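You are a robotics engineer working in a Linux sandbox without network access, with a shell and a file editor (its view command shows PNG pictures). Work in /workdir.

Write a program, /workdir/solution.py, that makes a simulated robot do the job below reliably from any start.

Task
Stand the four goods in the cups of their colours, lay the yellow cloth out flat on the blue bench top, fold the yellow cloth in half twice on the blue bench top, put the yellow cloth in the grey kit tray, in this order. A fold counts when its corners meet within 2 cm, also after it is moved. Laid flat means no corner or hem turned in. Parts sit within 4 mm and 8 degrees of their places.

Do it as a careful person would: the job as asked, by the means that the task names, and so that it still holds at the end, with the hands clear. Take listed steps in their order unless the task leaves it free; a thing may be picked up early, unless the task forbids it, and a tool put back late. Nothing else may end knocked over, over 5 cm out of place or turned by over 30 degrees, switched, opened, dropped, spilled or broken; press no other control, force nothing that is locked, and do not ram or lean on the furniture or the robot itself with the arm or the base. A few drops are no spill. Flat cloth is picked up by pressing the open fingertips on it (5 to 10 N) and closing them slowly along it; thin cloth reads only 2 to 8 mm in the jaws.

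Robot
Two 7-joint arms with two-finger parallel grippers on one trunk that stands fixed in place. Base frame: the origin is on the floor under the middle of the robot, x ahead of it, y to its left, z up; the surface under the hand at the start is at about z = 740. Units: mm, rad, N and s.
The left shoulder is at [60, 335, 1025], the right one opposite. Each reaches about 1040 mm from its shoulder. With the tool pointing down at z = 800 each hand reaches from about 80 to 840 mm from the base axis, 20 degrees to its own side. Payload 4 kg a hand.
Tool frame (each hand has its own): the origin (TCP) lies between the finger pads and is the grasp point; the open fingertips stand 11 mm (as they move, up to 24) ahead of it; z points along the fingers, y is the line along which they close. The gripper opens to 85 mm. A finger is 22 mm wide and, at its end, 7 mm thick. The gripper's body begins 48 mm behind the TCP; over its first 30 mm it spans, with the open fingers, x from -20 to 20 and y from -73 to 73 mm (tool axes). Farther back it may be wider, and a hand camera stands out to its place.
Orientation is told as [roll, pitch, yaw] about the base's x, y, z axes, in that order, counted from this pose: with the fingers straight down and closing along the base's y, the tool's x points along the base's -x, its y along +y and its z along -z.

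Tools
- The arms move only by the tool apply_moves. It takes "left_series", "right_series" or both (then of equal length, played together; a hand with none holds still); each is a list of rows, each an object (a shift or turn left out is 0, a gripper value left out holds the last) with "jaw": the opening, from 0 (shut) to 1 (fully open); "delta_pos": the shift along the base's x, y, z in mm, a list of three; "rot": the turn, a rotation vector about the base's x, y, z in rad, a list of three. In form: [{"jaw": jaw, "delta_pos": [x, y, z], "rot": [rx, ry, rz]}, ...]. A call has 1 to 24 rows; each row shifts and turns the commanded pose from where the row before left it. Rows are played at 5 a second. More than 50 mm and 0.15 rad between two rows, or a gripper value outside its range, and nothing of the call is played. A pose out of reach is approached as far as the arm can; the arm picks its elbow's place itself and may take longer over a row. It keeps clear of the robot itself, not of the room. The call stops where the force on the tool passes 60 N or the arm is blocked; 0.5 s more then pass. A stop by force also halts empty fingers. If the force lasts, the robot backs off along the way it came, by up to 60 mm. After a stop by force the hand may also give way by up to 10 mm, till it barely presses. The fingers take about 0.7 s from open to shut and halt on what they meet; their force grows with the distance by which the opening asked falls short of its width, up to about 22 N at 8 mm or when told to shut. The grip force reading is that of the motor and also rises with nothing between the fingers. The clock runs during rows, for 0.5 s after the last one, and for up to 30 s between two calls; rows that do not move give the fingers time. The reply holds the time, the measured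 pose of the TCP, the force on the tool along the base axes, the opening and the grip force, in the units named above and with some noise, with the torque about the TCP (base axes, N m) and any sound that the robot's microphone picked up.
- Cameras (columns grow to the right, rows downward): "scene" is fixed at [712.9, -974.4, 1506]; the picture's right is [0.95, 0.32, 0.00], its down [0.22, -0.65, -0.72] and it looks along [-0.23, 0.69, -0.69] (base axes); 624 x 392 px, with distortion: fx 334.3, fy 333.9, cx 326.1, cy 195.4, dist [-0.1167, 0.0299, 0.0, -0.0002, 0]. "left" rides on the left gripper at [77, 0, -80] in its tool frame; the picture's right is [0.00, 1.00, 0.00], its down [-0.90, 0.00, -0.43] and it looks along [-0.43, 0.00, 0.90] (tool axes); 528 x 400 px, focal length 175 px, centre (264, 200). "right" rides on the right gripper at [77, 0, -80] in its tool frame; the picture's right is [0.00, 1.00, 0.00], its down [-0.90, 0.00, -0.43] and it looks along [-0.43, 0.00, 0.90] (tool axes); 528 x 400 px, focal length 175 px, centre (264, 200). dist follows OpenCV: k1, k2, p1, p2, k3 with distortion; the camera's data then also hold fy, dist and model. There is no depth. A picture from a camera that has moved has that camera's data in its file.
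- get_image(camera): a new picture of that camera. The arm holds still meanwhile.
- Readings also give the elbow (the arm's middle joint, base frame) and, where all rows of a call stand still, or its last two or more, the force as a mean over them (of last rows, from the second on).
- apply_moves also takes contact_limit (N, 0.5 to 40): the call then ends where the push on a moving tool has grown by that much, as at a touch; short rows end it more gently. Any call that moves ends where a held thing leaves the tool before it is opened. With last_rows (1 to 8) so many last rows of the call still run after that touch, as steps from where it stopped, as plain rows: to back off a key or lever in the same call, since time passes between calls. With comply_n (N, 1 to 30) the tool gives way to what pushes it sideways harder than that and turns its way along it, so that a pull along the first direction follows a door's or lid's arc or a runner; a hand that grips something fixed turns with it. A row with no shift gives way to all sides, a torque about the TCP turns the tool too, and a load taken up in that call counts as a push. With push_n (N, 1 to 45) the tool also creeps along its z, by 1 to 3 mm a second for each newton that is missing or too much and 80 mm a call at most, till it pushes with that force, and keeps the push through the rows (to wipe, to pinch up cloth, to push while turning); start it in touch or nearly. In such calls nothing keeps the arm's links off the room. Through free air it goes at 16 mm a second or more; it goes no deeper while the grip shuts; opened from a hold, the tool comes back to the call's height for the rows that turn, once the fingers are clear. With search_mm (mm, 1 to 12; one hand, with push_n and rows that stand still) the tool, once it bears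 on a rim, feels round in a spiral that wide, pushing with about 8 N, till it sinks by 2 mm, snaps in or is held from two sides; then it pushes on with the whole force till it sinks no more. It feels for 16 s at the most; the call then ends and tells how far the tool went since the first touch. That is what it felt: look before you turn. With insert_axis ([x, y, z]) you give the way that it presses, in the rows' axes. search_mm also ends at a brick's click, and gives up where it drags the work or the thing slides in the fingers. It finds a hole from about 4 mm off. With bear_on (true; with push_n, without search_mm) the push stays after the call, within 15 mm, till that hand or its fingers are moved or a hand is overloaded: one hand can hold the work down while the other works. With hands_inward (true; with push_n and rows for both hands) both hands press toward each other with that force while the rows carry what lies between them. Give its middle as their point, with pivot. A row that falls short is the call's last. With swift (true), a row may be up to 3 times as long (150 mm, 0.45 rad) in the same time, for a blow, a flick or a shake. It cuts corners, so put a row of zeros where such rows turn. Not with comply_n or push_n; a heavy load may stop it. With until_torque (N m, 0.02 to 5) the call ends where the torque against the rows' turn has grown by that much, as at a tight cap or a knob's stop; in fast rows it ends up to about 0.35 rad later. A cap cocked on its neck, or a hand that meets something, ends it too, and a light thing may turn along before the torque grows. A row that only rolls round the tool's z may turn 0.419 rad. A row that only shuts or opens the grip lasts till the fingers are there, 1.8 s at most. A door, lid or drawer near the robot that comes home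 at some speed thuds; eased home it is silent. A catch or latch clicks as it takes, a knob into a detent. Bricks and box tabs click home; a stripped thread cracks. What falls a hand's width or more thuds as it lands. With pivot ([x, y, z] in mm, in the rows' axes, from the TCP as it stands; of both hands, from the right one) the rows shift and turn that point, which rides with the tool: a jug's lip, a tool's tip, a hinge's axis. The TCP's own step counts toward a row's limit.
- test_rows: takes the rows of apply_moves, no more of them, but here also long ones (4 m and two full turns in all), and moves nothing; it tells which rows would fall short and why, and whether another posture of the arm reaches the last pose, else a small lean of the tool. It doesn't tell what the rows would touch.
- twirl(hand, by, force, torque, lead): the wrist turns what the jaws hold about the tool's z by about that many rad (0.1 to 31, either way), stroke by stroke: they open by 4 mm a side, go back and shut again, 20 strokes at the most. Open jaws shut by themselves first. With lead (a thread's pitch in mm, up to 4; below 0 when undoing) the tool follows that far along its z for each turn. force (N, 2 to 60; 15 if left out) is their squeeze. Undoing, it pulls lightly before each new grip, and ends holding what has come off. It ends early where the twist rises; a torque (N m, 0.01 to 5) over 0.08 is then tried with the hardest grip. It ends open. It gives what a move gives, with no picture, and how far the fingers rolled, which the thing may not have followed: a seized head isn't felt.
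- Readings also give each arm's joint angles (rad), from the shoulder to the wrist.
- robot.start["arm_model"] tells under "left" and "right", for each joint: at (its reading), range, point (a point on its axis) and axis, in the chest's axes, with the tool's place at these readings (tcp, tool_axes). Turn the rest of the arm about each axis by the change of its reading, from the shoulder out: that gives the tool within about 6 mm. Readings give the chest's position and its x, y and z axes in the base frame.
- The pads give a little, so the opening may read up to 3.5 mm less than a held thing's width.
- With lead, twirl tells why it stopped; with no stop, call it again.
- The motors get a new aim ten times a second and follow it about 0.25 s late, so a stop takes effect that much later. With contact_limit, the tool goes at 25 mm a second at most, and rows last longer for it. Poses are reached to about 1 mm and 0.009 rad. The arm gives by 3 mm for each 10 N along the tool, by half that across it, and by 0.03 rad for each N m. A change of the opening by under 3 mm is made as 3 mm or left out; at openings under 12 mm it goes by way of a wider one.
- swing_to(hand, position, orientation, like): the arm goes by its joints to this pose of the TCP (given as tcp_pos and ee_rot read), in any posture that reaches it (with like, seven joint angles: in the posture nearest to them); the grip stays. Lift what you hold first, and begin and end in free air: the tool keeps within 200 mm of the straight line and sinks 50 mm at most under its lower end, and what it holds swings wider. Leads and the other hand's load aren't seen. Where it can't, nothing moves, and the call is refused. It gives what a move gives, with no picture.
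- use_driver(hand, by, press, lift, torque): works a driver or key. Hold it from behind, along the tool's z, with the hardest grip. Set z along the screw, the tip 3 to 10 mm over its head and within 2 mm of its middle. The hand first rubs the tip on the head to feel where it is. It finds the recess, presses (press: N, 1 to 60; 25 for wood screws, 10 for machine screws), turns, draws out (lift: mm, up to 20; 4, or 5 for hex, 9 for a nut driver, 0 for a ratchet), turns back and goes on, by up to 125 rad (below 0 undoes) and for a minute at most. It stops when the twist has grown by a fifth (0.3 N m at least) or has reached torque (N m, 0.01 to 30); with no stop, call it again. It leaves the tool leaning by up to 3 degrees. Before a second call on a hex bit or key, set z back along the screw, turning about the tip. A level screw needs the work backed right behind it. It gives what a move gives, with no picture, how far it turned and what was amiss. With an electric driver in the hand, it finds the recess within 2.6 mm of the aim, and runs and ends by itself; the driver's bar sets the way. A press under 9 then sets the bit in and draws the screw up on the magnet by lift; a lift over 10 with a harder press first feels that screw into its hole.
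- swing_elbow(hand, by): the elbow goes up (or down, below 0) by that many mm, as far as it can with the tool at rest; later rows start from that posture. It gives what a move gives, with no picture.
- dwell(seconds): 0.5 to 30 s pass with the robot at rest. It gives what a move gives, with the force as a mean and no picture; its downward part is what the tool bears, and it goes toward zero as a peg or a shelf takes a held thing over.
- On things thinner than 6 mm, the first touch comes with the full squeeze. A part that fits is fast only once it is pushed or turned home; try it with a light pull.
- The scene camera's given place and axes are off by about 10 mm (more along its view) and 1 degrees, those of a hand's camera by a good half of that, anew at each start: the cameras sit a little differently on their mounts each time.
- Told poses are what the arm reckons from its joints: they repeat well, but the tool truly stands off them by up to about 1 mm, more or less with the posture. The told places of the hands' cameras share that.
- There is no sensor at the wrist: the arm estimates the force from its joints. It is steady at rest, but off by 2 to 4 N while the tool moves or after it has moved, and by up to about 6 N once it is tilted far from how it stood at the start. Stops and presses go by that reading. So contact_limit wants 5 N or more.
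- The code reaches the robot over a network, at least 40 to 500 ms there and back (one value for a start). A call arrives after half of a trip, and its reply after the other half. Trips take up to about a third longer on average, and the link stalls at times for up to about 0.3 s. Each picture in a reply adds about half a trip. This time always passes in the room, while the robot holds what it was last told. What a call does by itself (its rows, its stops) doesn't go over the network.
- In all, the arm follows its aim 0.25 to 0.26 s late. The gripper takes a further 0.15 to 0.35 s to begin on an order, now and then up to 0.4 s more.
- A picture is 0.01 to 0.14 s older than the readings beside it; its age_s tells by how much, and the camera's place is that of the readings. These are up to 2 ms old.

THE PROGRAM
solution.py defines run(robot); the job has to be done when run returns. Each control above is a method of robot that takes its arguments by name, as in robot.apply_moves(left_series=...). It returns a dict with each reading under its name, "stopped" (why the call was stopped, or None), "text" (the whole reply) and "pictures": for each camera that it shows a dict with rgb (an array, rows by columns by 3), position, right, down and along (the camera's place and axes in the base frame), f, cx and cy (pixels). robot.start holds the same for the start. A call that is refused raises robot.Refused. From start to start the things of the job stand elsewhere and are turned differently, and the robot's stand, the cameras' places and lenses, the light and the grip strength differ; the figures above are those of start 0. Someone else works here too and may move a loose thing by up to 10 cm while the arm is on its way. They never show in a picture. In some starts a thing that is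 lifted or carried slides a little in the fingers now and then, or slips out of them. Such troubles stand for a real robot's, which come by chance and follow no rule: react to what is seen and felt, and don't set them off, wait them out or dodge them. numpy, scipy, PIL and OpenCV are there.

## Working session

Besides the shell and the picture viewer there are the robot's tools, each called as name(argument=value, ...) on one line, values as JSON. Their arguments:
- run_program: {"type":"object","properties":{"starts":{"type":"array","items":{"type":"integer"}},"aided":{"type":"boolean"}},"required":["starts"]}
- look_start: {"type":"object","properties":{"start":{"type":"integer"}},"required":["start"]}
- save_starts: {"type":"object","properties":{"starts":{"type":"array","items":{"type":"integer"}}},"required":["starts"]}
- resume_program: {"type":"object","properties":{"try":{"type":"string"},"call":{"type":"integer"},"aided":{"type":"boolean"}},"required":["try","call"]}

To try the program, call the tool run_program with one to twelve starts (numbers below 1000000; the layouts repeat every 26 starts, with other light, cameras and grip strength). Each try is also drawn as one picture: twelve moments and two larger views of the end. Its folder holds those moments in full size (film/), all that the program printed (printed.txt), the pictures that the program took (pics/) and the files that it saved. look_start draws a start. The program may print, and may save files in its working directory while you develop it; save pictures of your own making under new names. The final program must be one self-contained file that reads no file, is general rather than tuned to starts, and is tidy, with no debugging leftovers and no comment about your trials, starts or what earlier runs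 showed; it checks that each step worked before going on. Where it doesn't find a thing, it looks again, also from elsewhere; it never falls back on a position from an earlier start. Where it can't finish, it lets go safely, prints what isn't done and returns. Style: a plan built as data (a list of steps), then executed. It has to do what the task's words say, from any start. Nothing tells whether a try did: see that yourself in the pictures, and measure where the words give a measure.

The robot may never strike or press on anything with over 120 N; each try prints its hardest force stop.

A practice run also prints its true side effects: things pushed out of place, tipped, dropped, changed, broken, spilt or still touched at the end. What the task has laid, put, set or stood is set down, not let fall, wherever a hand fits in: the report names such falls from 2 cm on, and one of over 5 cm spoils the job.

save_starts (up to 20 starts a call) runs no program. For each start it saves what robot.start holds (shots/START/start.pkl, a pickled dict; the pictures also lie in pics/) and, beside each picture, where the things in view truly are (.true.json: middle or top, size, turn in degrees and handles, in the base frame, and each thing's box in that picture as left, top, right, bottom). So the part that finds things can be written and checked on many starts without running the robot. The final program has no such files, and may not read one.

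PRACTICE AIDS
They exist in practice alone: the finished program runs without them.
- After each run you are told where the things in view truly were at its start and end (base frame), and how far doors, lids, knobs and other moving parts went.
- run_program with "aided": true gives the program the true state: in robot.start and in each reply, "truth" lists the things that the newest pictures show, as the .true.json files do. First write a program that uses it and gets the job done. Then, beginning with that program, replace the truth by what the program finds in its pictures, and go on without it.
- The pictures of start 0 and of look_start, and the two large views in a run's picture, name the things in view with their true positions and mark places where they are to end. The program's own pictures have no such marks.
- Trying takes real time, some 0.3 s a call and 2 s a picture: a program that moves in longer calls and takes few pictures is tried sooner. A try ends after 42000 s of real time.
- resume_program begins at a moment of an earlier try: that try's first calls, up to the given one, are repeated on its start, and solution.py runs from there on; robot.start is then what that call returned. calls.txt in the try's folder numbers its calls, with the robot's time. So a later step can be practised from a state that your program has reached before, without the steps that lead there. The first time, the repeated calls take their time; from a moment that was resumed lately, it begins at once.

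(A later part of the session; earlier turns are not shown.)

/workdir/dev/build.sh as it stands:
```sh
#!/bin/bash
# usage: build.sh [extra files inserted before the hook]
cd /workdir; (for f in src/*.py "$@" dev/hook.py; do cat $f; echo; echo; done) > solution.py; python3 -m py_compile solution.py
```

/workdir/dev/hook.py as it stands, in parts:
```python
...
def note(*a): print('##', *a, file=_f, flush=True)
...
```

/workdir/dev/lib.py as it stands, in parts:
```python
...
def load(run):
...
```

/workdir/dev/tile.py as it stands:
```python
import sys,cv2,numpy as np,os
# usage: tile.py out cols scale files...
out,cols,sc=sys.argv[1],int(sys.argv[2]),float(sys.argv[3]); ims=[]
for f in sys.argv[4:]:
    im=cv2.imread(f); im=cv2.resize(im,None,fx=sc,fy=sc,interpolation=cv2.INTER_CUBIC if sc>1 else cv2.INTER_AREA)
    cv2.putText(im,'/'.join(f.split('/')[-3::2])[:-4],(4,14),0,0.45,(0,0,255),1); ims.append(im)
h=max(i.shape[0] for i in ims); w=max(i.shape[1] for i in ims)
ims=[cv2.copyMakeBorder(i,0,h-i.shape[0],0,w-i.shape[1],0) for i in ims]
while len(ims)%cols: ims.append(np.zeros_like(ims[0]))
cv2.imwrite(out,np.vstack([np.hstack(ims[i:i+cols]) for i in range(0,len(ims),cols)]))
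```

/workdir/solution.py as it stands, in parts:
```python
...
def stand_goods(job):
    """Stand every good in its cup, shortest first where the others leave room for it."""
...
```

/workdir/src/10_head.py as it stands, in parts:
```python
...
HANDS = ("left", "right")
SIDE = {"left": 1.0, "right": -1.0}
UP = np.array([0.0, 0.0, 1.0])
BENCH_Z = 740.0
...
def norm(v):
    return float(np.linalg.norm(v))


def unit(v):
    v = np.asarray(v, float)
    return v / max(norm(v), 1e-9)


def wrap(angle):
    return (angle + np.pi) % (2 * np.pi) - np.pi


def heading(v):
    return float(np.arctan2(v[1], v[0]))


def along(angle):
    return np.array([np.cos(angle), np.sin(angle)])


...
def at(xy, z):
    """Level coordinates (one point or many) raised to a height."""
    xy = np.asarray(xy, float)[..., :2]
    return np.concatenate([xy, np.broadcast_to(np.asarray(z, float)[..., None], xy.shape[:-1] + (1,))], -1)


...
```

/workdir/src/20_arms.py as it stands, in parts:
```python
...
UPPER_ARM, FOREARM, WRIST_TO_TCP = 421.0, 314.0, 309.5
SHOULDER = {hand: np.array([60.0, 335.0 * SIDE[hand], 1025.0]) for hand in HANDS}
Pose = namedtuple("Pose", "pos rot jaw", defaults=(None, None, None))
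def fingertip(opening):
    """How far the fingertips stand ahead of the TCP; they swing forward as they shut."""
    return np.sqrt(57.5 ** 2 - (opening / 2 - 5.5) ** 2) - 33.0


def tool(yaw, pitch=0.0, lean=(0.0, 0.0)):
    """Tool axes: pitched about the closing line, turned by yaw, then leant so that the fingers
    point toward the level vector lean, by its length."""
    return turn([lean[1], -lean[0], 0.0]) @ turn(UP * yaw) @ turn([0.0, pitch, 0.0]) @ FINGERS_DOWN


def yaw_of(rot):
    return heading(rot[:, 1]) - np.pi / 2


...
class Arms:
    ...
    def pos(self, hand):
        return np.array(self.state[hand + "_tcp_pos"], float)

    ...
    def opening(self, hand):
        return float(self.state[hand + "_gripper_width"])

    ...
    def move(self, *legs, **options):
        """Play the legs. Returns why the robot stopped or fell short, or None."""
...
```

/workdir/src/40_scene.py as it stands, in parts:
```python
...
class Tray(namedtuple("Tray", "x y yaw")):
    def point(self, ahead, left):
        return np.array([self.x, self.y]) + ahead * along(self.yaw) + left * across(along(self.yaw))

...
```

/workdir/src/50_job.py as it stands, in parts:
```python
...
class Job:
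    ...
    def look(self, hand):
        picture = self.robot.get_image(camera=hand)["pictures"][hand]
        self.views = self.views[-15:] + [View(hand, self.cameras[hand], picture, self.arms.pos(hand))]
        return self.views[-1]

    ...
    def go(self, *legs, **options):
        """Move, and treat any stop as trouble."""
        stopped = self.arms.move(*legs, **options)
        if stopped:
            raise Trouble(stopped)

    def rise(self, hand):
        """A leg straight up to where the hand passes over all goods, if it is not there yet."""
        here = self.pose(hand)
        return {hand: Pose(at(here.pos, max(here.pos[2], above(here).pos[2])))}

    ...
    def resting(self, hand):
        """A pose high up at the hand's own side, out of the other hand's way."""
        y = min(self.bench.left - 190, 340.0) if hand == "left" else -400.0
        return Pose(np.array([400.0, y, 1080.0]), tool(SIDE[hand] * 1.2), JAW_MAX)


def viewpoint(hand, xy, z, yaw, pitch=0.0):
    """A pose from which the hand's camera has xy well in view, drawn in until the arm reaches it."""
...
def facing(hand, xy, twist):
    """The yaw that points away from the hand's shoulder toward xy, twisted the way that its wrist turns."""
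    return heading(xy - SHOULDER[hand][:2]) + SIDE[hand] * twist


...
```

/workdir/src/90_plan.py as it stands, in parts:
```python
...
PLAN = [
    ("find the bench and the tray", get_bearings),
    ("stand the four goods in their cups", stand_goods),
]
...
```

```bash
cd /workdir; python3 - <<'E'
import pickle,glob,numpy as np
L=pickle.load(open('runs/004_start15/log.pkl','rb'))
for t in L[8][1]['truth']: print(t)
print({k:v for k,v in L[7][1].items() if k not in('truth','pictures')})
E
cat dev/base0.py | head -80; ls runs/004_start15 runs/004_start15/film
```

```text
{'name': 'teal spray bottle', 'centre': [746.0, -191.0, 794.0], 'size': [34.0, 34.0, 109.0], 'yaw': 146.0, 'tilt': 0, 'foot_top_z': [740.0, 849.0]}
{'name': 'orange keyboard brush', 'centre': [544.0, -49.0, 779.0], 'size': [27.0, 27.0, 79.0], 'yaw': 50.0, 'tilt': 0, 'foot_top_z': [740.0, 819.0]}
{'name': 'red air blower', 'centre': [670.0, -112.0, 796.0], 'size': [42.0, 42.0, 112.0], 'yaw': 5.0, 'tilt': 0, 'foot_top_z': [740.0, 852.0]}
{'name': 'purple swab tube', 'centre': [431.0, -112.0, 786.0], 'size': [29.0, 29.0, 92.0], 'yaw': -174.0, 'tilt': 0, 'foot_top_z': [740.0, 832.0]}
{'name': 'yellow cloth', 'centre': [397.0, 297.0, 1060.0], 'corners': [[465.0, 329.0, 1141.0], [343.0, 334.0, 948.0], [347.0, 251.0, 931.0], [403.0, 247.0, 930.0]], 'top_z': 1213.0, 'own_corners': [[428.0, 328.0, 931.0], [374.0, 242.0, 874.0], [452.0, 320.0, 1061.0], [418.0, 274.0, 1147.0]], 'lies_open': 0.1}
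{'name': 'blue bench top', 'top': [605.0, -5.0, 740.0], 'size': [1090.0, 570.0], 'yaw': -90.0}
{'name': 'grey kit tray', 'top': [479.0, -295.0, 744.0], 'size': [210.0, 208.0], 'yaw': -90.0}
{'name': 'grey kit tray', 'centre': [515.0, -295.0, 755.0], 'size': [216.0, 286.0, 30.0], 'yaw': -90.0, 'tilt': 0, 'foot_top_z': [740.0, 770.0]}
{'stopped': None, 'text': "t: 10.9\nleft_tcp_pos: [426.0, 295.1, 1228.9]\nleft_ee_rot: [-0.002, -0.002, 0.005]\nleft_contact_force: [0.6, 1.5, 1.1]\nleft_torque: [-0.23, 0.34, 0.24]\nleft_gripper_width: 2.7\nleft_gripper_force: 5.4\nleft_joint angles: [-0.389, 0.216, -0.674, 1.072, 0.14, 1.895, 2.909]\nleft_elbow: [137.2, 368.9, 1436.9]\nright_tcp_pos: [455.2, -54.7, 1000.8]\nright_ee_rot: [0.895, -0.006, 0.002]\nright_contact_force: [0.3, -2.8, -2.3]\nright_torque: [0.53, -0.25, 0.11]\nright_gripper_width: 85.0\nright_gripper_force: 0.1\nright_joint angles: [-0.695, 0.815, -1.292, 1.894, -0.103, 0.595, 2.896]\nright_elbow: [284.9, -531.0, 1318.0]\nleft joints allow a turn about the tool's z of: [0.175, -6.109]\nright joints allow a turn about the tool's z of: [6.283, -1.396]\nchest position: [0.1, 0.1, 1024.7]\nchest axes: [[1.0, 0.0, 0.0], [0.0, 1.0, 0.0], [0.0, 0.0, 1.0]]", 't': 10.9, 'left_tcp_pos': [426.0, 295.1, 1228.9], 'left_ee_rot': [-0.002, -0.002, 0.005], 'left_contact_force': [0.6, 1.5, 1.1], 'left_torque': [-0.23, 0.34, 0.24], 'left_gripper_width': 2.7, 'left_gripper_force': 5.4, 'left_joint angles': [-0.389, 0.216, -0.674, 1.072, 0.14, 1.895, 2.909], 'left_elbow': [137.2, 368.9, 1436.9], 'right_tcp_pos': [455.2, -54.7, 1000.8], 'right_ee_rot': [0.895, -0.006, 0.002], 'right_contact_force': [0.3, -2.8, -2.3], 'right_torque': [0.53, -0.25, 0.11], 'right_gripper_width': 85.0, 'right_gripper_force': 0.1, 'right_joint angles': [-0.695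, 0.815, -1.292, 1.894, -0.103, 0.595, 2.896], 'right_elbow': [284.9, -531.0, 1318.0], "left joints allow a turn about the tool's z of": [0.175, -6.109], "right joints allow a turn about the tool's z of": [6.283, -1.396], 'chest position': [0.1, 0.1, 1024.7], 'chest axes': [[1.0, 0.0, 0.0], [0.0, 1.0, 0.0], [0.0, 0.0, 1.0]]}
import numpy as np, cv2, pickle, time, json
from scipy.spatial.transform import Rotation as Rot
R0=np.diag([-1.,1.,-1.])
def rpy(r=0,p=0,y=0): return Rot.from_euler('xyz',[r,p,y]).as_matrix()@R0
_f=open('dbg.txt','w')
def P(*a): print(*a,file=_f,flush=True)
class Rig:
    def __init__(s,robot):
        s.r=robot; s.last=robot.start; s.log=[]; s.n=0
        s.log.append(('start',robot.start))
    def pos(s,h): return np.array(s.last[h+'_tcp_pos'],float)
    def rot(s,h): return rpy(*s.last[h+'_ee_rot'])
    def call(s,name,**k):
        t=time.time()
        r=getattr(s.r,name)(**k)
        if 'left_tcp_pos' in r: s.last=r
        s.log.append((name,r)); s.n+=1
        P(s.n,name,'t',r.get('t'),'real %.1f'%(time.time()-t),'stop',r.get('stopped'),*[(h[0],r.get(h+'_tcp_pos'),r.get(h+'_contact_force'),r.get(h+'_gripper_width')) for h in('left','right')],list(r.get('pictures',{})))
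        return r
    def move(s,step=45,rstep=0.14,hold=0,opts={},**t):
        # t: hand=(pos,R,jaw)
        n=1;d={}
        for h,(p,R,j) in t.items():
            dp=np.zeros(3) if p is None else np.array(p,float)-s.pos(h)
            dr=np.zeros(3) if R is None else Rot.from_matrix(R@s.rot(h).T).as_rotvec()
            d[h]=(dp,dr,j); n=max(n,int(np.ceil(np.linalg.norm(dp)/step)),int(np.ceil(np.linalg.norm(dr)/rstep)))
        ser={}
        for h,(dp,dr,j) in d.items():
            row={'delta_pos':list(dp/n),'rot':list(dr/n)}
            if j is not None: row['jaw']=j
            ser[h+'_series']=[row]*n+[{'delta_pos':[0,0,0]}]*hold
        return s.rows(ser,**opts)
    def rows(s,ser,**opts):
        n=len(next(iter(ser.values())))
        for i in range(0,n,24):
            r=s.call('apply_moves',**{k:v[i:i+24] for k,v in ser.items()},**opts)
            if r['stopped']: break
        return r
    def pic(s,c): return s.call('get_image',camera=c)
    def save(s): pickle.dump(s.log,open('log.pkl','wb'))
    def truth(s,name):
        for n,r in s.log[::-1]:
            for t in r.get('truth',[]) or []:
                if t['name']==name: return t
runs/004_start15:
calls.txt
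film
film.png
log.pkl
pics
printed.txt
solution.py

runs/004_start15/film:
00_0s.png
01_0s.png
02_6s.png
03_6s.png
04_11s.png
05_11s.png
06_18s.png
07_18s.png
08_18s.png
09_18s.png
10_18s.png
11_18s.png
```

View /workdir/runs/004_start15/film.png

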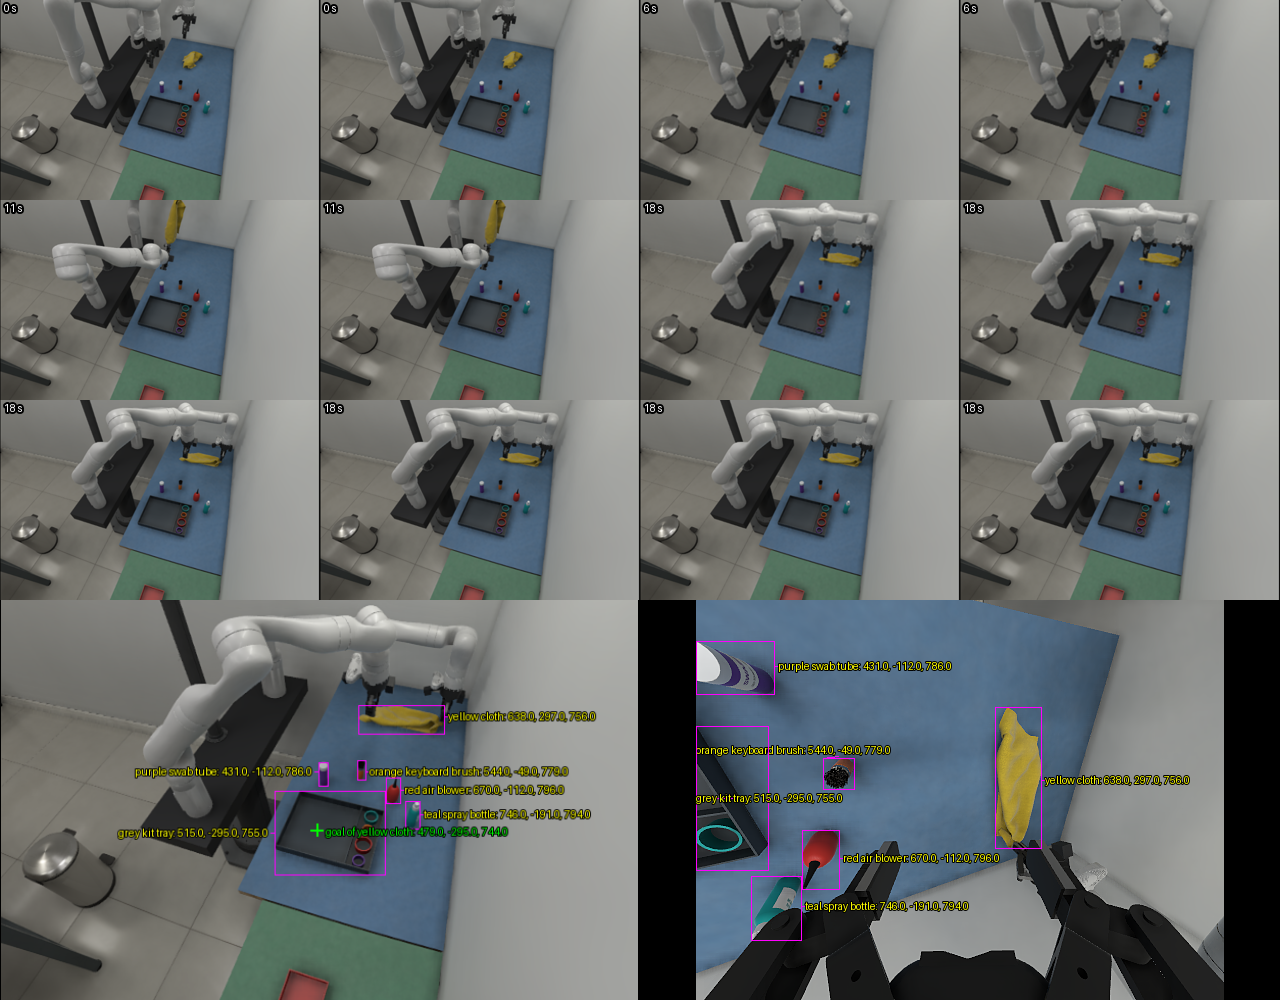

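```bash
cd /workdir; tail -40 runs/004_start15/solution.py; cat runs/004_start15/printed.txt | cut -c1-260; ls runs/004_start15/pics; python3 dev/tile.py view/a.png 3 1 $(ls runs/004_start15/pics/*.png | sed -n '4,12p')
```

```text
        return s.rows(ser,**opts)
    def rows(s,ser,**opts):
        n=len(next(iter(ser.values())))
        for i in range(0,n,24):
            r=s.call('apply_moves',**{k:v[i:i+24] for k,v in ser.items()},**opts)
            if r['stopped']: break
        return r
    def pic(s,c): return s.call('get_image',camera=c)
    def save(s): pickle.dump(s.log,open('log.pkl','wb'))
    def truth(s,name):
        for n,r in s.log[::-1]:
            for t in r.get('truth',[]) or []:
                if t['name']==name: return t
def run(robot):
    g=Rig(robot); print('wall',time.time())
    try: go(g)
    finally: g.save(); print('wall',time.time())
def tip(w): return 11+np.sqrt(57.5**2-(w/2-5.5)**2)-44
def pinch(g,h,xy,yaw,w=35):
    g.move(**{h:([xy[0],xy[1],800],rpy(0,0,yaw),w/85)})
    g.move(step=20,**{h:([xy[0],xy[1],740+tip(w)+3],rpy(0,0,yaw),w/85)})
    g.pic(h)
    rows=[{'jaw':w/85}]*3+[{'jaw':w/85*k/4} for k in (3,2,1,0,0,0)]
    r=g.rows({h+'_series':rows},push_n=7); print(r['text'])
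    g.pic(h)
def go(g):
    t=g.truth('yellow cloth'); c=np.array(t['centre']); k=np.array(t['own_corners'][3])
    d=(c-k)[:2]; d/=np.linalg.norm(d)
    yaw=(np.arctan2(d[1],d[0])-np.pi/2+np.pi/2+0.8)%np.pi-0.8   # close across the diagonal
    p=k[:2]+d*25
    pinch(g,'left',p,yaw)
    b=np.array(g.truth('blue bench top')['top'])
    g.move(left=([p[0],p[1],950],None,0))
    g.move(left=([b[0]-180,b[1]+300,1230],rpy(),0),right=([b[0]-150,b[1]-50,1000],rpy(0.9,0,0),1))
    g.pic('right');g.pic('left');g.pic('scene')
    print(g.truth('yellow cloth'))
    g.move(left=([b[0]-200,b[1]+300,1160],rpy(),0))
    g.move(step=30,left=([b[0]+200,b[1]+300,790],rpy(),0),right=([b[0]-50,b[1]+50,1000],rpy(0.4,0,0),1))
    g.pic('right');g.pic('left');g.pic('scene')
    print(g.truth('yellow cloth'))
wall 1798803763.8711696
1 apply_moves t 2.0 real 2.9 stop None ('l', [616.3, 335.2, 799.7], [0.7, 0.3, 1.8], 35.1) ('r', [421.5, -184.8, 1074.9], [2.3, -0.7, -1.4], 85.0) []
2 apply_moves t 2.9 real 4.3 stop None ('l', [616.7, 334.5, 767.0], [-0.1, 1.2, 1.5], 35.1) ('r', [421.6, -184.8, 1074.8], [2.3, -0.8, -1.6], 85.0) []
3 get_image t None real 0.9 stop None ('l', None, None, None) ('r', None, None, None) ['left']
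4 apply_moves t 6.2 real 24.4 stop None ('l', [617.2, 334.9, 768.7], [1.6, 1.7, 8.4], 6.2) ('r', [421.5, -184.7, 1074.8], [2.1, -0.5, -1.6], 85.0) []
t: 6.2
left_tcp_pos: [617.2, 334.9, 768.7]
left_ee_rot: [-0.003, 0.003, 0.932]
left_contact_force: [1.6, 1.7, 8.4]
left_mean force: [1.13, 1.6, 7.19]
left_torque: [-0.08, 0.21, 0.16]
left_gripper_width: 6.2
left_gripper_force: 14.2
left_joint angles: [-0.18, 0.915, -0.304, 1.421, 0.312, 0.853, 1.993]
left_elbow: [386.1, 394.9, 1283.1]
right_tcp_pos: [421.5, -184.7, 1074.8]
right_ee_rot: [0.0, -0.001, -0.002]
right_contact_force: [2.1, -0.5, -1.6]
right_mean force: [2.03, -0.55, -1.66]
right_torque: [0.11, 0.25, 0.01]
right_gripper_width: 85.0
right_gripper_force: 0.1
right_joint angles: [-0.262, 0.288, -0.855, 1.532, 0.218, 1.421, 2.536]
right_elbow: [168.9, -367.0, 1430.0]
left joints allow a turn about the tool's z of: [1.571, -6.109]
chest position: [-0.0, -0.0, 1024.7]
chest axes: [[1.0, 0.0, 0.0001], [0.0, 1.0, 0.0001], [-0.0001, -0.0001, 1.0]]
5 get_image t None real 1.4 stop None ('l', None, None, None) ('r', None, None, None) ['left']
6 apply_moves t 8.0 real 12.5 stop None ('l', [614.4, 334.8, 946.8], [1.2, 0.9, 1.2], 2.7) ('r', [421.6, -184.7, 1074.8], [1.6, -0.4, -1.5], 85.0) []
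7 apply_moves t 10.9 real 18.3 stop None ('l', [426.0, 295.1, 1228.9], [0.6, 1.5, 1.1], 2.7) ('r', [455.2, -54.7, 1000.8], [0.3, -2.8, -2.3], 85.0) []
8 get_image t None real 0.8 stop None ('l', None, None, None) ('r', None, None, None) ['right']
9 get_image t None real 1.1 stop None ('l', None, None, None) ('r', None, None, None) ['left']
10 get_image t None real 1.3 stop None ('l', None, None, None) ('r', None, None, None) ['scene']
{'name': 'yellow cloth', 'centre': [396.0, 297.0, 1060.0], 'corners': [[464.0, 328.0, 1140.0], [345.0, 338.0, 948.0], [341.0, 251.0, 932.0], [397.0, 248.0, 930.0]], 'top_z': 1213.0, 'own_corners': [[429.0, 327.0, 931.0], [367.0, 243.0, 875.0], [453.0, 314.0, 1
11 apply_moves t 12.9 real 10.2 stop None ('l', [404.7, 294.3, 1160.9], [0.1, 1.4, 0.7], 2.7) ('r', [455.3, -54.8, 1000.7], [-0.5, -3.3, -2.9], 85.0) []
12 apply_moves t 17.6 real 26.2 stop None ('l', [787.2, 293.9, 807.3], [0.8, 0.2, 0.9], 2.7) ('r', [553.9, 45.9, 999.8], [0.8, -1.8, -1.6], 85.0) []
13 get_image t None real 1.2 stop None ('l', None, None, None) ('r', None, None, None) ['right']
14 get_image t None real 1.3 stop None ('l', None, None, None) ('r', None, None, None) ['left']
15 get_image t None real 1.4 stop None ('l', None, None, None) ('r', None, None, None) ['scene']
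{'name': 'yellow cloth', 'centre': [638.0, 297.0, 756.0], 'corners': [[794.0, 276.0, 773.0], [755.0, 330.0, 762.0], [519.0, 342.0, 752.0], [459.0, 258.0, 741.0]], 'top_z': 798.0, 'own_corners': [[588.0, 295.0, 741.0], [459.0, 258.0, 741.0], [672.0, 273.0, 741.
wall 1798803872.1269207
000_left.json
000_left.png
000_right.json
000_right.png
000_scene.json
000_scene.png
003_left.json
003_left.png
006_left.json
006_left.png
009_right.json
009_right.png
010_left.json
010_left.png
011_scene.json
011_scene.png
015_right.json
015_right.png
016_left.json
016_left.png
017_scene.json
017_scene.png
```

View /workdir/view/a.png

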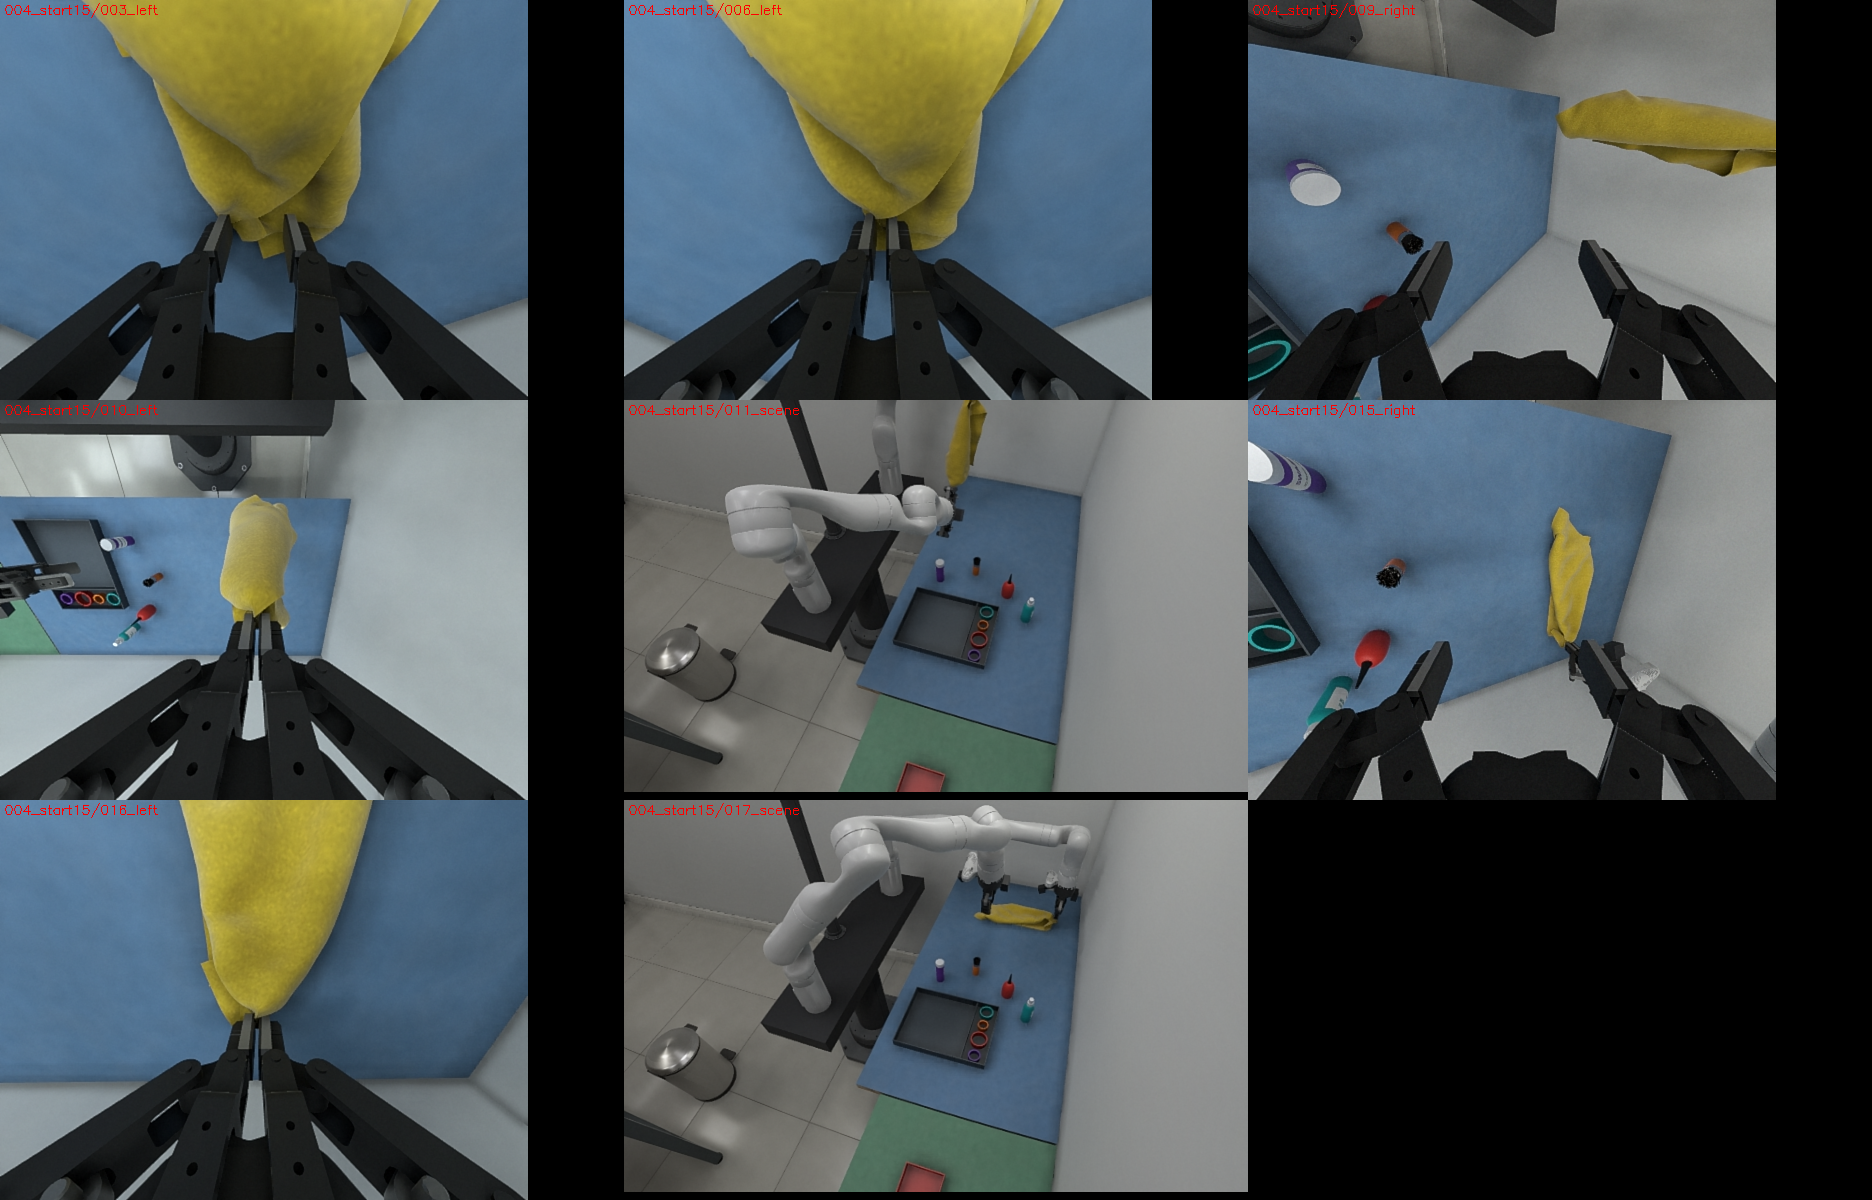

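```bash
cd /workdir; mkdir -p exp; cat > exp/base.py <<'E'
# ======== cloth experiments (aided)
_LIMIT = 900
def truth(job):
    for e in _LOG[::-1]:
        for t in e[1].get('truth') or []:
            if 'own_corners' in t: return t
def tcorners(job): return np.array(truth(job)['own_corners'])
def tell(job, label):
    t = truth(job); c = np.array(t['own_corners'])
    d = [norm(c[k] - c[(k + 1) % 4]) for k in range(4)] + [norm(c[0] - c[2]), norm(c[1] - c[3])]
    note(label, 'call', len(_LOG) - 1, c.astype(int).tolist(), np.round(d).astype(int).tolist(), 'open', t['lies_open'], 'top', t['top_z'])
def reach(hand, tip, yaw, jaw=0.0, pitch=0.0, lean=np.zeros(2)):
    """pose with the fingertips at tip, leant outward as far as needed"""
    out = unit((tip - SHOULDER[hand])[:2]); best = None
    for extra in np.arange(0, 1.01, 0.05):
        rot = tool(yaw, pitch, lean + out * extra); pos = tip - rot[:, 2] * fingertip(jaw)
        if norm(pos - WRIST_TO_TCP * rot[:, 2] - SHOULDER[hand]) < 715: break
    return Pose(pos, rot, jaw)
def natural(hand, xy, yaw, period=np.pi, twist=1.2):
    mid = facing(hand, xy, twist)
    return mid + (yaw - mid + period / 2) % period - period / 2
def overhead(job, hand, xy, z=1020.0, twist=0.6):
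    yaw = facing(hand, xy, twist)
    pose = viewpoint(hand, xy, z, yaw, 0.0)
    pose = viewpoint(hand, xy + along(yaw) * 70, z, yaw, 0.0)
    job.go(job.rise(hand), {hand: pose}, {})
    return job.look(hand)
def pinch(job, grips, push=7.0):
    """grips: hand -> (xy, yaw, opening)"""
    poses = {h: reach(h, at(xy, BENCH_Z + 5), yaw, w) for h, (xy, yaw, w) in grips.items()}
    up = {}
    for h in poses: up.update({h: Pose(at(job.arms.pos(h), max(job.arms.pos(h)[2], 850)))})
    job.go(up, {h: p._replace(pos=p.pos + 85 * UP) for h, p in poses.items()}, {})
    for h in poses: job.look(h)
    job.arms.move({**poses, 'step': 25})
    job.arms.move({h: Pose(jaw=p.jaw) for h, p in poses.items()}, *[{h: Pose(jaw=p.jaw * k / 4) for h, p in poses.items()} for k in (4, 3, 2, 1, 0, 0, 0)], push_n=push)
    job.arms.move({**{h: Pose(job.arms.pos(h) + 25 * UP) for h in poses}, 'step': 13}, {})
    for h in poses: job.look(h)
def release(job, hands, w=35.0):
    job.arms.move({**{h: Pose(jaw=w) for h in hands}, 'rows': 3}, {**{h: Pose(job.arms.pos(h) + 80 * UP) for h in hands}, 'step': 25})
def tipof(job, h): return job.arms.pos(h) + job.arms.rot(h)[:, 2] * fingertip(job.arms.opening(h))
def centre(job):
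    edge = max(job.tray.point(u, v)[1] for u in (-143, 143) for v in (-108, 108))
    return np.array([np.clip(job.bench.near + 200, 450, 600), min(edge + 270, 150)])
def hang_lay(job, hand, start, end, yaw, height=420.0, look=True):
    other = HANDS[hand == 'left']
    here = tipof(job, hand)
    job.arms.move({hand: reach(hand, at((here[:2] + start) / 2, BENCH_Z + 250), yaw), other: job.resting(other)}, {hand: reach(hand, at(start, BENCH_Z + height + 20), yaw)}, {'rows': 3})
    job.look(hand); job.robot.get_image(camera='scene')
    tell(job, 'hanging'); note('tip', tipof(job, hand), np.linalg.norm(tcorners(job) - tipof(job, hand), axis=1))
    job.arms.move(*[{hand: reach(hand, at(start + s * (end - start), BENCH_Z + z), yaw), 'step': 30} for s, z in ((0.15, height - 30), (0.4, height * 0.68), (0.7, height * 0.33), (1, 12))], {})
def grip_at(job, hand, k, inward, inset=20.0, w=35.0, along_diag=False):
    xy = k[:2] + unit(inward[:2]) * inset
    return xy, natural(hand, xy, heading(inward) + (np.pi / 2 if along_diag else 0)), w
E
cat > exp/e1.py <<'E'
def experiment(job):
    var = int(job.robot.start['left_tcp_pos'][0] * 10) % 2
    note('variant', var)
    c0 = centre(job); note('centre', c0, job.bench)
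    job.go({'right': job.resting('right')})
    overhead(job, 'left', job.heap[:, :2].mean(0)); tell(job, 'heap')
    c = tcorners(job); m = np.array(truth(job)['centre'])
    far = np.linalg.norm((c - m)[:, :2], axis=1); i = int(np.argmax(far))
    i = i if c[i, 1] < c[(i + 2) % 4, 1] else (i + 2) % 4     # the end toward the tray
    j = (i + 2) % 4
    job.go({'left': job.resting('left')})
    pinch(job, {'right': grip_at(job, 'right', c[i], m - c[i], 12 if var else 18, along_diag=var)})
    yaw = yaw_of(job.arms.rot('right'))
    hang_lay(job, 'right', c0 + [0, 200], c0 + [0, -220], yaw)
    overhead(job, 'left', c0 + [0, 40]); tell(job, 'kite')
    c = tcorners(job)
    pinch(job, {'left': grip_at(job, 'left', c[j], c[i] - c[j], 12 if var else 18, along_diag=var)})
    tell(job, 'both'); a, b = tipof(job, 'left'), tipof(job, 'right'); span = norm(a - b) + 5; note('span', span)
    yaws = {h: yaw_of(job.arms.rot(h)) for h in HANDS}
    def both(x, z, span, step=40): return {**{h: reach(h, np.array([x, c0[1] + SIDE[h] * span / 2, BENCH_Z + z]), yaws[h]) for h in HANDS}, 'step': step}
    job.arms.move(both(c0[0] - 60, 120, span - 20), both(c0[0] - 130, 250, span), {'rows': 3})
    for h in HANDS: job.look(h)
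    job.robot.get_image(camera='scene'); tell(job, 'diagonal hanging')
    job.arms.move(both(c0[0] - 110, 205, span, 30), both(c0[0] + 120, 12, span, 30), {})
    release(job, HANDS)
    job.go({'right': job.resting('right')})
    overhead(job, 'left', c0); tell(job, 'triangle')
    c = tcorners(job); m = np.array(truth(job)['centre'])
    side = [(i + 1) % 4, (i + 3) % 4]
    k = max(side, key=lambda k: norm((c[k] - m)[:2]) + 2 * c[k, 2])
    o = side[0] + side[1] - k
    mid = (c[i] + c[j]) / 2
    if c[k, 1] < c[o, 1]: grips = {'left': grip_at(job, 'left', c[j], m - c[j]), 'right': grip_at(job, 'right', c[k], mid - c[k], 12, 30)}
    else: grips = {'right': grip_at(job, 'right', c[i], m - c[i]), 'left': grip_at(job, 'left', c[k], mid - c[k], 12, 30)}
    pinch(job, grips)
    a, b = tipof(job, 'left'), tipof(job, 'right'); span = norm(a - b); note('span', span)
    dyaw = wrap(np.pi / 2 - heading(a - b))
    yaws = {h: yaw_of(job.arms.rot(h)) + dyaw for h in HANDS}
    job.arms.move(both((a + b)[0] / 2 - 30, 170, span - 20), both(c0[0] - 170, 330, span), {'rows': 3})
    for h in HANDS: job.look(h)
    job.robot.get_image(camera='scene'); tell(job, 'edge hanging')
    job.arms.move(both(c0[0] - 150, 290, span, 30), both(c0[0] + 150, 12, span, 30), {})
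    release(job, HANDS)
    job.go({'right': job.resting('right')})
    overhead(job, 'left', c0); tell(job, 'flat')
def soft_goods(job):
    try: stand_goods(job)
    except Trouble as t: note('goods failed', t)
PLAN[1:] = [('goods', soft_goods), ('exp', experiment)]
E
dev/build.sh exp/base.py exp/e1.py
```

```text
(no output)
```

run_program(starts=[0,1,2,3,4,7,10,15], aided=true)

```text
start 0: the program ran to its end; ended at 233 s after 124 calls; force stops 0; side effects: none; picture: runs/010_start0/film.png
truly, at the start (base frame, mm): teal spray bottle middle [541.0, -56.0, 794.0], turned -56.0 degrees; orange keyboard brush middle [745.0, -133.0, 779.0], turned 116.0 degrees; red air blower middle [387.0, -106.0, 796.0], turned -158.0 degrees; purple swab tube middle [469.0, -104.0, 786.0], turned 141.0 degrees; yellow cloth middle [554.0, 109.0, 761.0], its own corners [[528.0, 75.0, 741.0], [626.0, 55.0, 741.0], [534.0, 49.0, 741.0], [510.0, 249.0, 741.0]], 24% lying open; blue bench top top [555.0, -55.0, 740.0], turned -90.0 degrees; grey kit tray top [429.0, -345.0, 744.0], turned -90.0 degrees; grey kit tray middle [465.0, -345.0, 755.0], turned -90.0 degrees
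truly, at the end (base frame, mm): teal spray bottle middle [572.0, -266.0, 798.0], turned -78.0 degrees; orange keyboard brush middle [571.0, -315.0, 783.0], turned 148.0 degrees; red air blower middle [573.0, -369.0, 800.0], turned 3.0 degrees; purple swab tube middle [572.0, -426.0, 790.0], turned 147.0 degrees; yellow cloth middle [525.0, 35.0, 751.0], its own corners [[609.0, -88.0, 744.0], [422.0, -41.0, 780.0], [471.0, 160.0, 741.0], [593.0, 167.0, 749.0]], 44% lying open; blue bench top top [555.0, -55.0, 740.0], turned -90.0 degrees; grey kit tray top [429.0, -345.0, 744.0], turned -90.0 degrees; grey kit tray middle [465.0, -345.0, 755.0], turned -90.0 degrees

start 1: the program ran to its end; ended at 349 s after 175 calls; force stops 0; side effects: none; picture: runs/010_start1/film.png
truly, at the start (base frame, mm): teal spray bottle middle [861.0, -117.0, 794.0], turned 150.0 degrees; orange keyboard brush middle [639.0, -76.0, 779.0], turned 112.0 degrees; red air blower middle [539.0, -30.0, 796.0], turned -55.0 degrees; purple swab tube middle [643.0, -129.0, 786.0], turned 140.0 degrees; yellow cloth middle [659.0, 121.0, 765.0], its own corners [[613.0, 96.0, 741.0], [697.0, 53.0, 741.0], [611.0, 76.0, 775.0], [702.0, 255.0, 743.0]], 23% lying open; blue bench top top [705.0, -5.0, 740.0], turned -90.0 degrees; grey kit tray top [579.0, -295.0, 744.0], turned -90.0 degrees; grey kit tray middle [615.0, -295.0, 755.0], turned -90.0 degrees
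truly, at the end (base frame, mm): teal spray bottle middle [721.0, -217.0, 798.0], turned -13.0 degrees; orange keyboard brush middle [722.0, -268.0, 783.0], turned 106.0 degrees; red air blower middle [721.0, -321.0, 800.0], turned -75.0 degrees; purple swab tube middle [720.0, -377.0, 790.0], turned 116.0 degrees; yellow cloth middle [594.0, 161.0, 755.0], its own corners [[768.0, 188.0, 747.0], [493.0, 156.0, 749.0], [567.0, 83.0, 741.0], [512.0, 91.0, 767.0]], 26% lying open; blue bench top top [705.0, -5.0, 740.0], turned -90.0 degrees; grey kit tray top [579.0, -296.0, 744.0], turned -90.0 degrees; grey kit tray middle [615.0, -296.0, 755.0], turned -90.0 degrees

start 2: the program ran to its end; ended at 261 s after 142 calls; force stops 0; side effects: none; picture: runs/010_start2/film.png
truly, at the start (base frame, mm): teal spray bottle middle [706.0, -3.0, 794.0], turned -160.0 degrees; orange keyboard brush middle [465.0, -101.0, 779.0], turned 68.0 degrees; red air blower middle [715.0, -242.0, 796.0], turned 25.0 degrees; purple swab tube middle [556.0, -35.0, 786.0], turned 19.0 degrees; yellow cloth middle [611.0, 158.0, 766.0], its own corners [[584.0, 125.0, 741.0], [682.0, 102.0, 741.0], [579.0, 91.0, 774.0], [604.0, 272.0, 742.0]], 19% lying open; blue bench top top [605.0, -5.0, 740.0], turned -90.0 degrees; grey kit tray top [479.0, -295.0, 744.0], turned -90.0 degrees; grey kit tray middle [515.0, -295.0, 755.0], turned -90.0 degrees
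truly, at the end (base frame, mm): teal spray bottle middle [631.0, -211.0, 798.0], turned 60.0 degrees; orange keyboard brush middle [631.0, -263.0, 783.0], turned 45.0 degrees; red air blower middle [631.0, -317.0, 800.0], turned -146.0 degrees; purple swab tube middle [629.0, -373.0, 790.0], turned -17.0 degrees; yellow cloth middle [555.0, 36.0, 751.0], its own corners [[659.0, -19.0, 784.0], [503.0, 49.0, 741.0], [394.0, -21.0, 741.0], [487.0, 24.0, 763.0]], 29% lying open; blue bench top top [605.0, -5.0, 740.0], turned -90.0 degrees; grey kit tray top [489.0, -290.0, 744.0], turned -91.0 degrees; grey kit tray middle [525.0, -291.0, 755.0], turned -91.0 degrees

start 3: the program ran to its end; ended at 206 s after 106 calls; force stops 0; side effects: none; picture: runs/010_start3/film.png
truly, at the start (base frame, mm): teal spray bottle middle [714.0, -79.0, 794.0], turned 163.0 degrees; orange keyboard brush middle [592.0, -41.0, 779.0], turned 65.0 degrees; red air blower middle [823.0, -162.0, 796.0], turned 114.0 degrees; purple swab tube middle [428.0, -155.0, 786.0], turned -10.0 degrees; yellow cloth middle [603.0, 101.0, 760.0], its own corners [[558.0, 76.0, 741.0], [634.0, 20.0, 741.0], [564.0, 50.0, 765.0], [645.0, 255.0, 742.0]], 24% lying open; blue bench top top [655.0, -55.0, 740.0], turned -90.0 degrees; grey kit tray top [529.0, -345.0, 744.0], turned -90.0 degrees; grey kit tray middle [565.0, -345.0, 755.0], turned -90.0 degrees
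truly, at the end (base frame, mm): teal spray bottle middle [671.0, -266.0, 798.0], turned -9.0 degrees; orange keyboard brush middle [672.0, -315.0, 783.0], turned 24.0 degrees; red air blower middle [671.0, -370.0, 800.0], turned -47.0 degrees; purple swab tube middle [672.0, -425.0, 790.0], turned -46.0 degrees; yellow cloth middle [638.0, 57.0, 747.0], its own corners [[621.0, 237.0, 741.0], [498.0, 53.0, 749.0], [628.0, -51.0, 756.0], [526.0, 54.0, 742.0]], 43% lying open; blue bench top top [655.0, -55.0, 740.0], turned -90.0 degrees; grey kit tray top [529.0, -345.0, 744.0], turned -90.0 degrees; grey kit tray middle [565.0, -345.0, 755.0], turned -90.0 degrees

start 4: the program ran to its end; ended at 357 s after 178 calls; force stops 0; side effects: none; picture: runs/010_start4/film.png
truly, at the start (base frame, mm): teal spray bottle middle [599.0, -152.0, 794.0], turned 38.0 degrees; orange keyboard brush middle [658.0, -190.0, 779.0], turned -27.0 degrees; red air blower middle [806.0, -264.0, 796.0], turned 120.0 degrees; purple swab tube middle [409.0, -172.0, 786.0], turned -106.0 degrees; yellow cloth middle [564.0, 165.0, 763.0], its own corners [[519.0, 130.0, 741.0], [600.0, 76.0, 741.0], [526.0, 100.0, 776.0], [579.0, 299.0, 742.0]], 22% lying open; blue bench top top [655.0, -55.0, 740.0], turned -90.0 degrees; grey kit tray top [529.0, -345.0, 744.0], turned -90.0 degrees; grey kit tray middle [565.0, -345.0, 755.0], turned -90.0 degrees
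truly, at the end (base frame, mm): teal spray bottle middle [457.0, 78.0, 757.0], turned -75.0 degrees; orange keyboard brush middle [671.0, -316.0, 783.0], turned -38.0 degrees; red air blower middle [806.0, -264.0, 796.0], turned 120.0 degrees; purple swab tube middle [671.0, -426.0, 790.0], turned -139.0 degrees; yellow cloth middle [558.0, -18.0, 752.0], its own corners [[469.0, -38.0, 744.0], [731.0, -39.0, 744.0], [488.0, -95.0, 756.0], [546.0, -21.0, 741.0]], 30% lying open; blue bench top top [655.0, -55.0, 740.0], turned -90.0 degrees; grey kit tray top [529.0, -345.0, 744.0], turned -90.0 degrees; grey kit tray middle [565.0, -345.0, 755.0], turned -90.0 degrees

start 7: the program ran to its end; ended at 227 s after 123 calls; force stops 0; side effects: none; picture: runs/010_start7/film.png
truly, at the start (base frame, mm): teal spray bottle middle [861.0, -47.0, 794.0], turned 50.0 degrees; orange keyboard brush middle [562.0, 117.0, 779.0], turned 131.0 degrees; red air blower middle [713.0, 16.0, 796.0], turned 170.0 degrees; purple swab tube middle [619.0, 79.0, 786.0], turned -39.0 degrees; yellow cloth middle [659.0, 336.0, 764.0], its own corners [[606.0, 317.0, 741.0], [676.0, 259.0, 741.0], [599.0, 291.0, 755.0], [711.0, 452.0, 741.0]], 19% lying open; blue bench top top [705.0, 95.0, 740.0], turned -90.0 degrees; grey kit tray top [579.0, -195.0, 744.0], turned -90.0 degrees; grey kit tray middle [615.0, -195.0, 755.0], turned -90.0 degrees
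truly, at the end (base frame, mm): teal spray bottle middle [721.0, -116.0, 798.0], turned 96.0 degrees; orange keyboard brush middle [722.0, -166.0, 783.0], turned 103.0 degrees; red air blower middle [722.0, -218.0, 800.0], turned -175.0 degrees; purple swab tube middle [720.0, -277.0, 790.0], turned -82.0 degrees; yellow cloth middle [583.0, 138.0, 753.0], its own corners [[443.0, 224.0, 742.0], [559.0, 56.0, 741.0], [587.0, 113.0, 744.0], [653.0, 291.0, 759.0]], 37% lying open; blue bench top top [705.0, 95.0, 740.0], turned -90.0 degrees; grey kit tray top [579.0, -195.0, 744.0], turned -90.0 degrees; grey kit tray middle [615.0, -195.0, 755.0], turned -90.0 degrees

start 10: the program ran to its end; ended at 230 s after 136 calls; force stops 0; side effects: ck cloth is still touched; picture: runs/010_start10/film.png
truly, at the start (base frame, mm): teal spray bottle middle [559.0, -45.0, 794.0], turned -119.0 degrees; orange keyboard brush middle [581.0, -260.0, 779.0], turned -64.0 degrees; red air blower middle [701.0, -128.0, 796.0], turned -79.0 degrees; purple swab tube middle [526.0, -177.0, 786.0], turned 121.0 degrees; yellow cloth middle [436.0, 216.0, 761.0], its own corners [[386.0, 187.0, 741.0], [467.0, 135.0, 741.0], [378.0, 168.0, 741.0], [481.0, 339.0, 741.0]], 22% lying open; blue bench top top [505.0, -5.0, 740.0], turned -90.0 degrees; grey kit tray top [362.0, -72.0, 744.0], turned -174.0 degrees; grey kit tray middle [366.0, -108.0, 755.0], turned -174.0 degrees
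truly, at the end (base frame, mm): teal spray bottle middle [456.0, -205.0, 798.0], turned -87.0 degrees; orange keyboard brush middle [407.0, -210.0, 783.0], turned -51.0 degrees; red air blower middle [354.0, -216.0, 800.0], turned 69.0 degrees; purple swab tube middle [297.0, -222.0, 790.0], turned 116.0 degrees; yellow cloth middle [459.0, 286.0, 843.0], its own corners [[376.0, 201.0, 752.0], [463.0, 304.0, 831.0], [452.0, 244.0, 941.0], [469.0, 368.0, 744.0]], 15% lying open; blue bench top top [505.0, -5.0, 740.0], turned -90.0 degrees; grey kit tray top [362.0, -72.0, 744.0], turned -174.0 degrees

start 15: the program ran to its end; ended at 232 s after 135 calls; force stops 0; side effects: none; picture: runs/010_start15/film.png
truly, at the start (base frame, mm): teal spray bottle middle [746.0, -191.0, 794.0], turned 146.0 degrees; orange keyboard brush middle [544.0, -49.0, 779.0], turned 50.0 degrees; red air blower middle [670.0, -112.0, 796.0], turned 5.0 degrees; purple swab tube middle [431.0, -112.0, 786.0], turned -174.0 degrees; yellow cloth middle [556.0, 253.0, 764.0], its own corners [[506.0, 234.0, 742.0], [565.0, 178.0, 741.0], [491.0, 220.0, 760.0], [631.0, 355.0, 741.0]], 20% lying open; blue bench top top [605.0, -5.0, 740.0], turned -90.0 degrees; grey kit tray top [479.0, -295.0, 744.0], turned -90.0 degrees; grey kit tray middle [515.0, -295.0, 755.0], turned -90.0 degrees
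truly, at the end (base frame, mm): teal spray bottle middle [621.0, -218.0, 798.0], turned -3.0 degrees; orange keyboard brush middle [621.0, -266.0, 783.0], turned 28.0 degrees; red air blower middle [621.0, -320.0, 800.0], turned 174.0 degrees; purple swab tube middle [622.0, -376.0, 790.0], turned 150.0 degrees; yellow cloth middle [547.0, 65.0, 744.0], its own corners [[661.0, 225.0, 755.0], [660.0, -62.0, 756.0], [421.0, -113.0, 741.0], [386.0, 200.0, 741.0]], 82% lying open; blue bench top top [605.0, -5.0, 740.0], turned -90.0 degrees; grey kit tray top [479.0, -295.0, 744.0], turned -90.0 degrees; grey kit tray middle [515.0, -295.0, 755.0], turned -90.0 degrees
```

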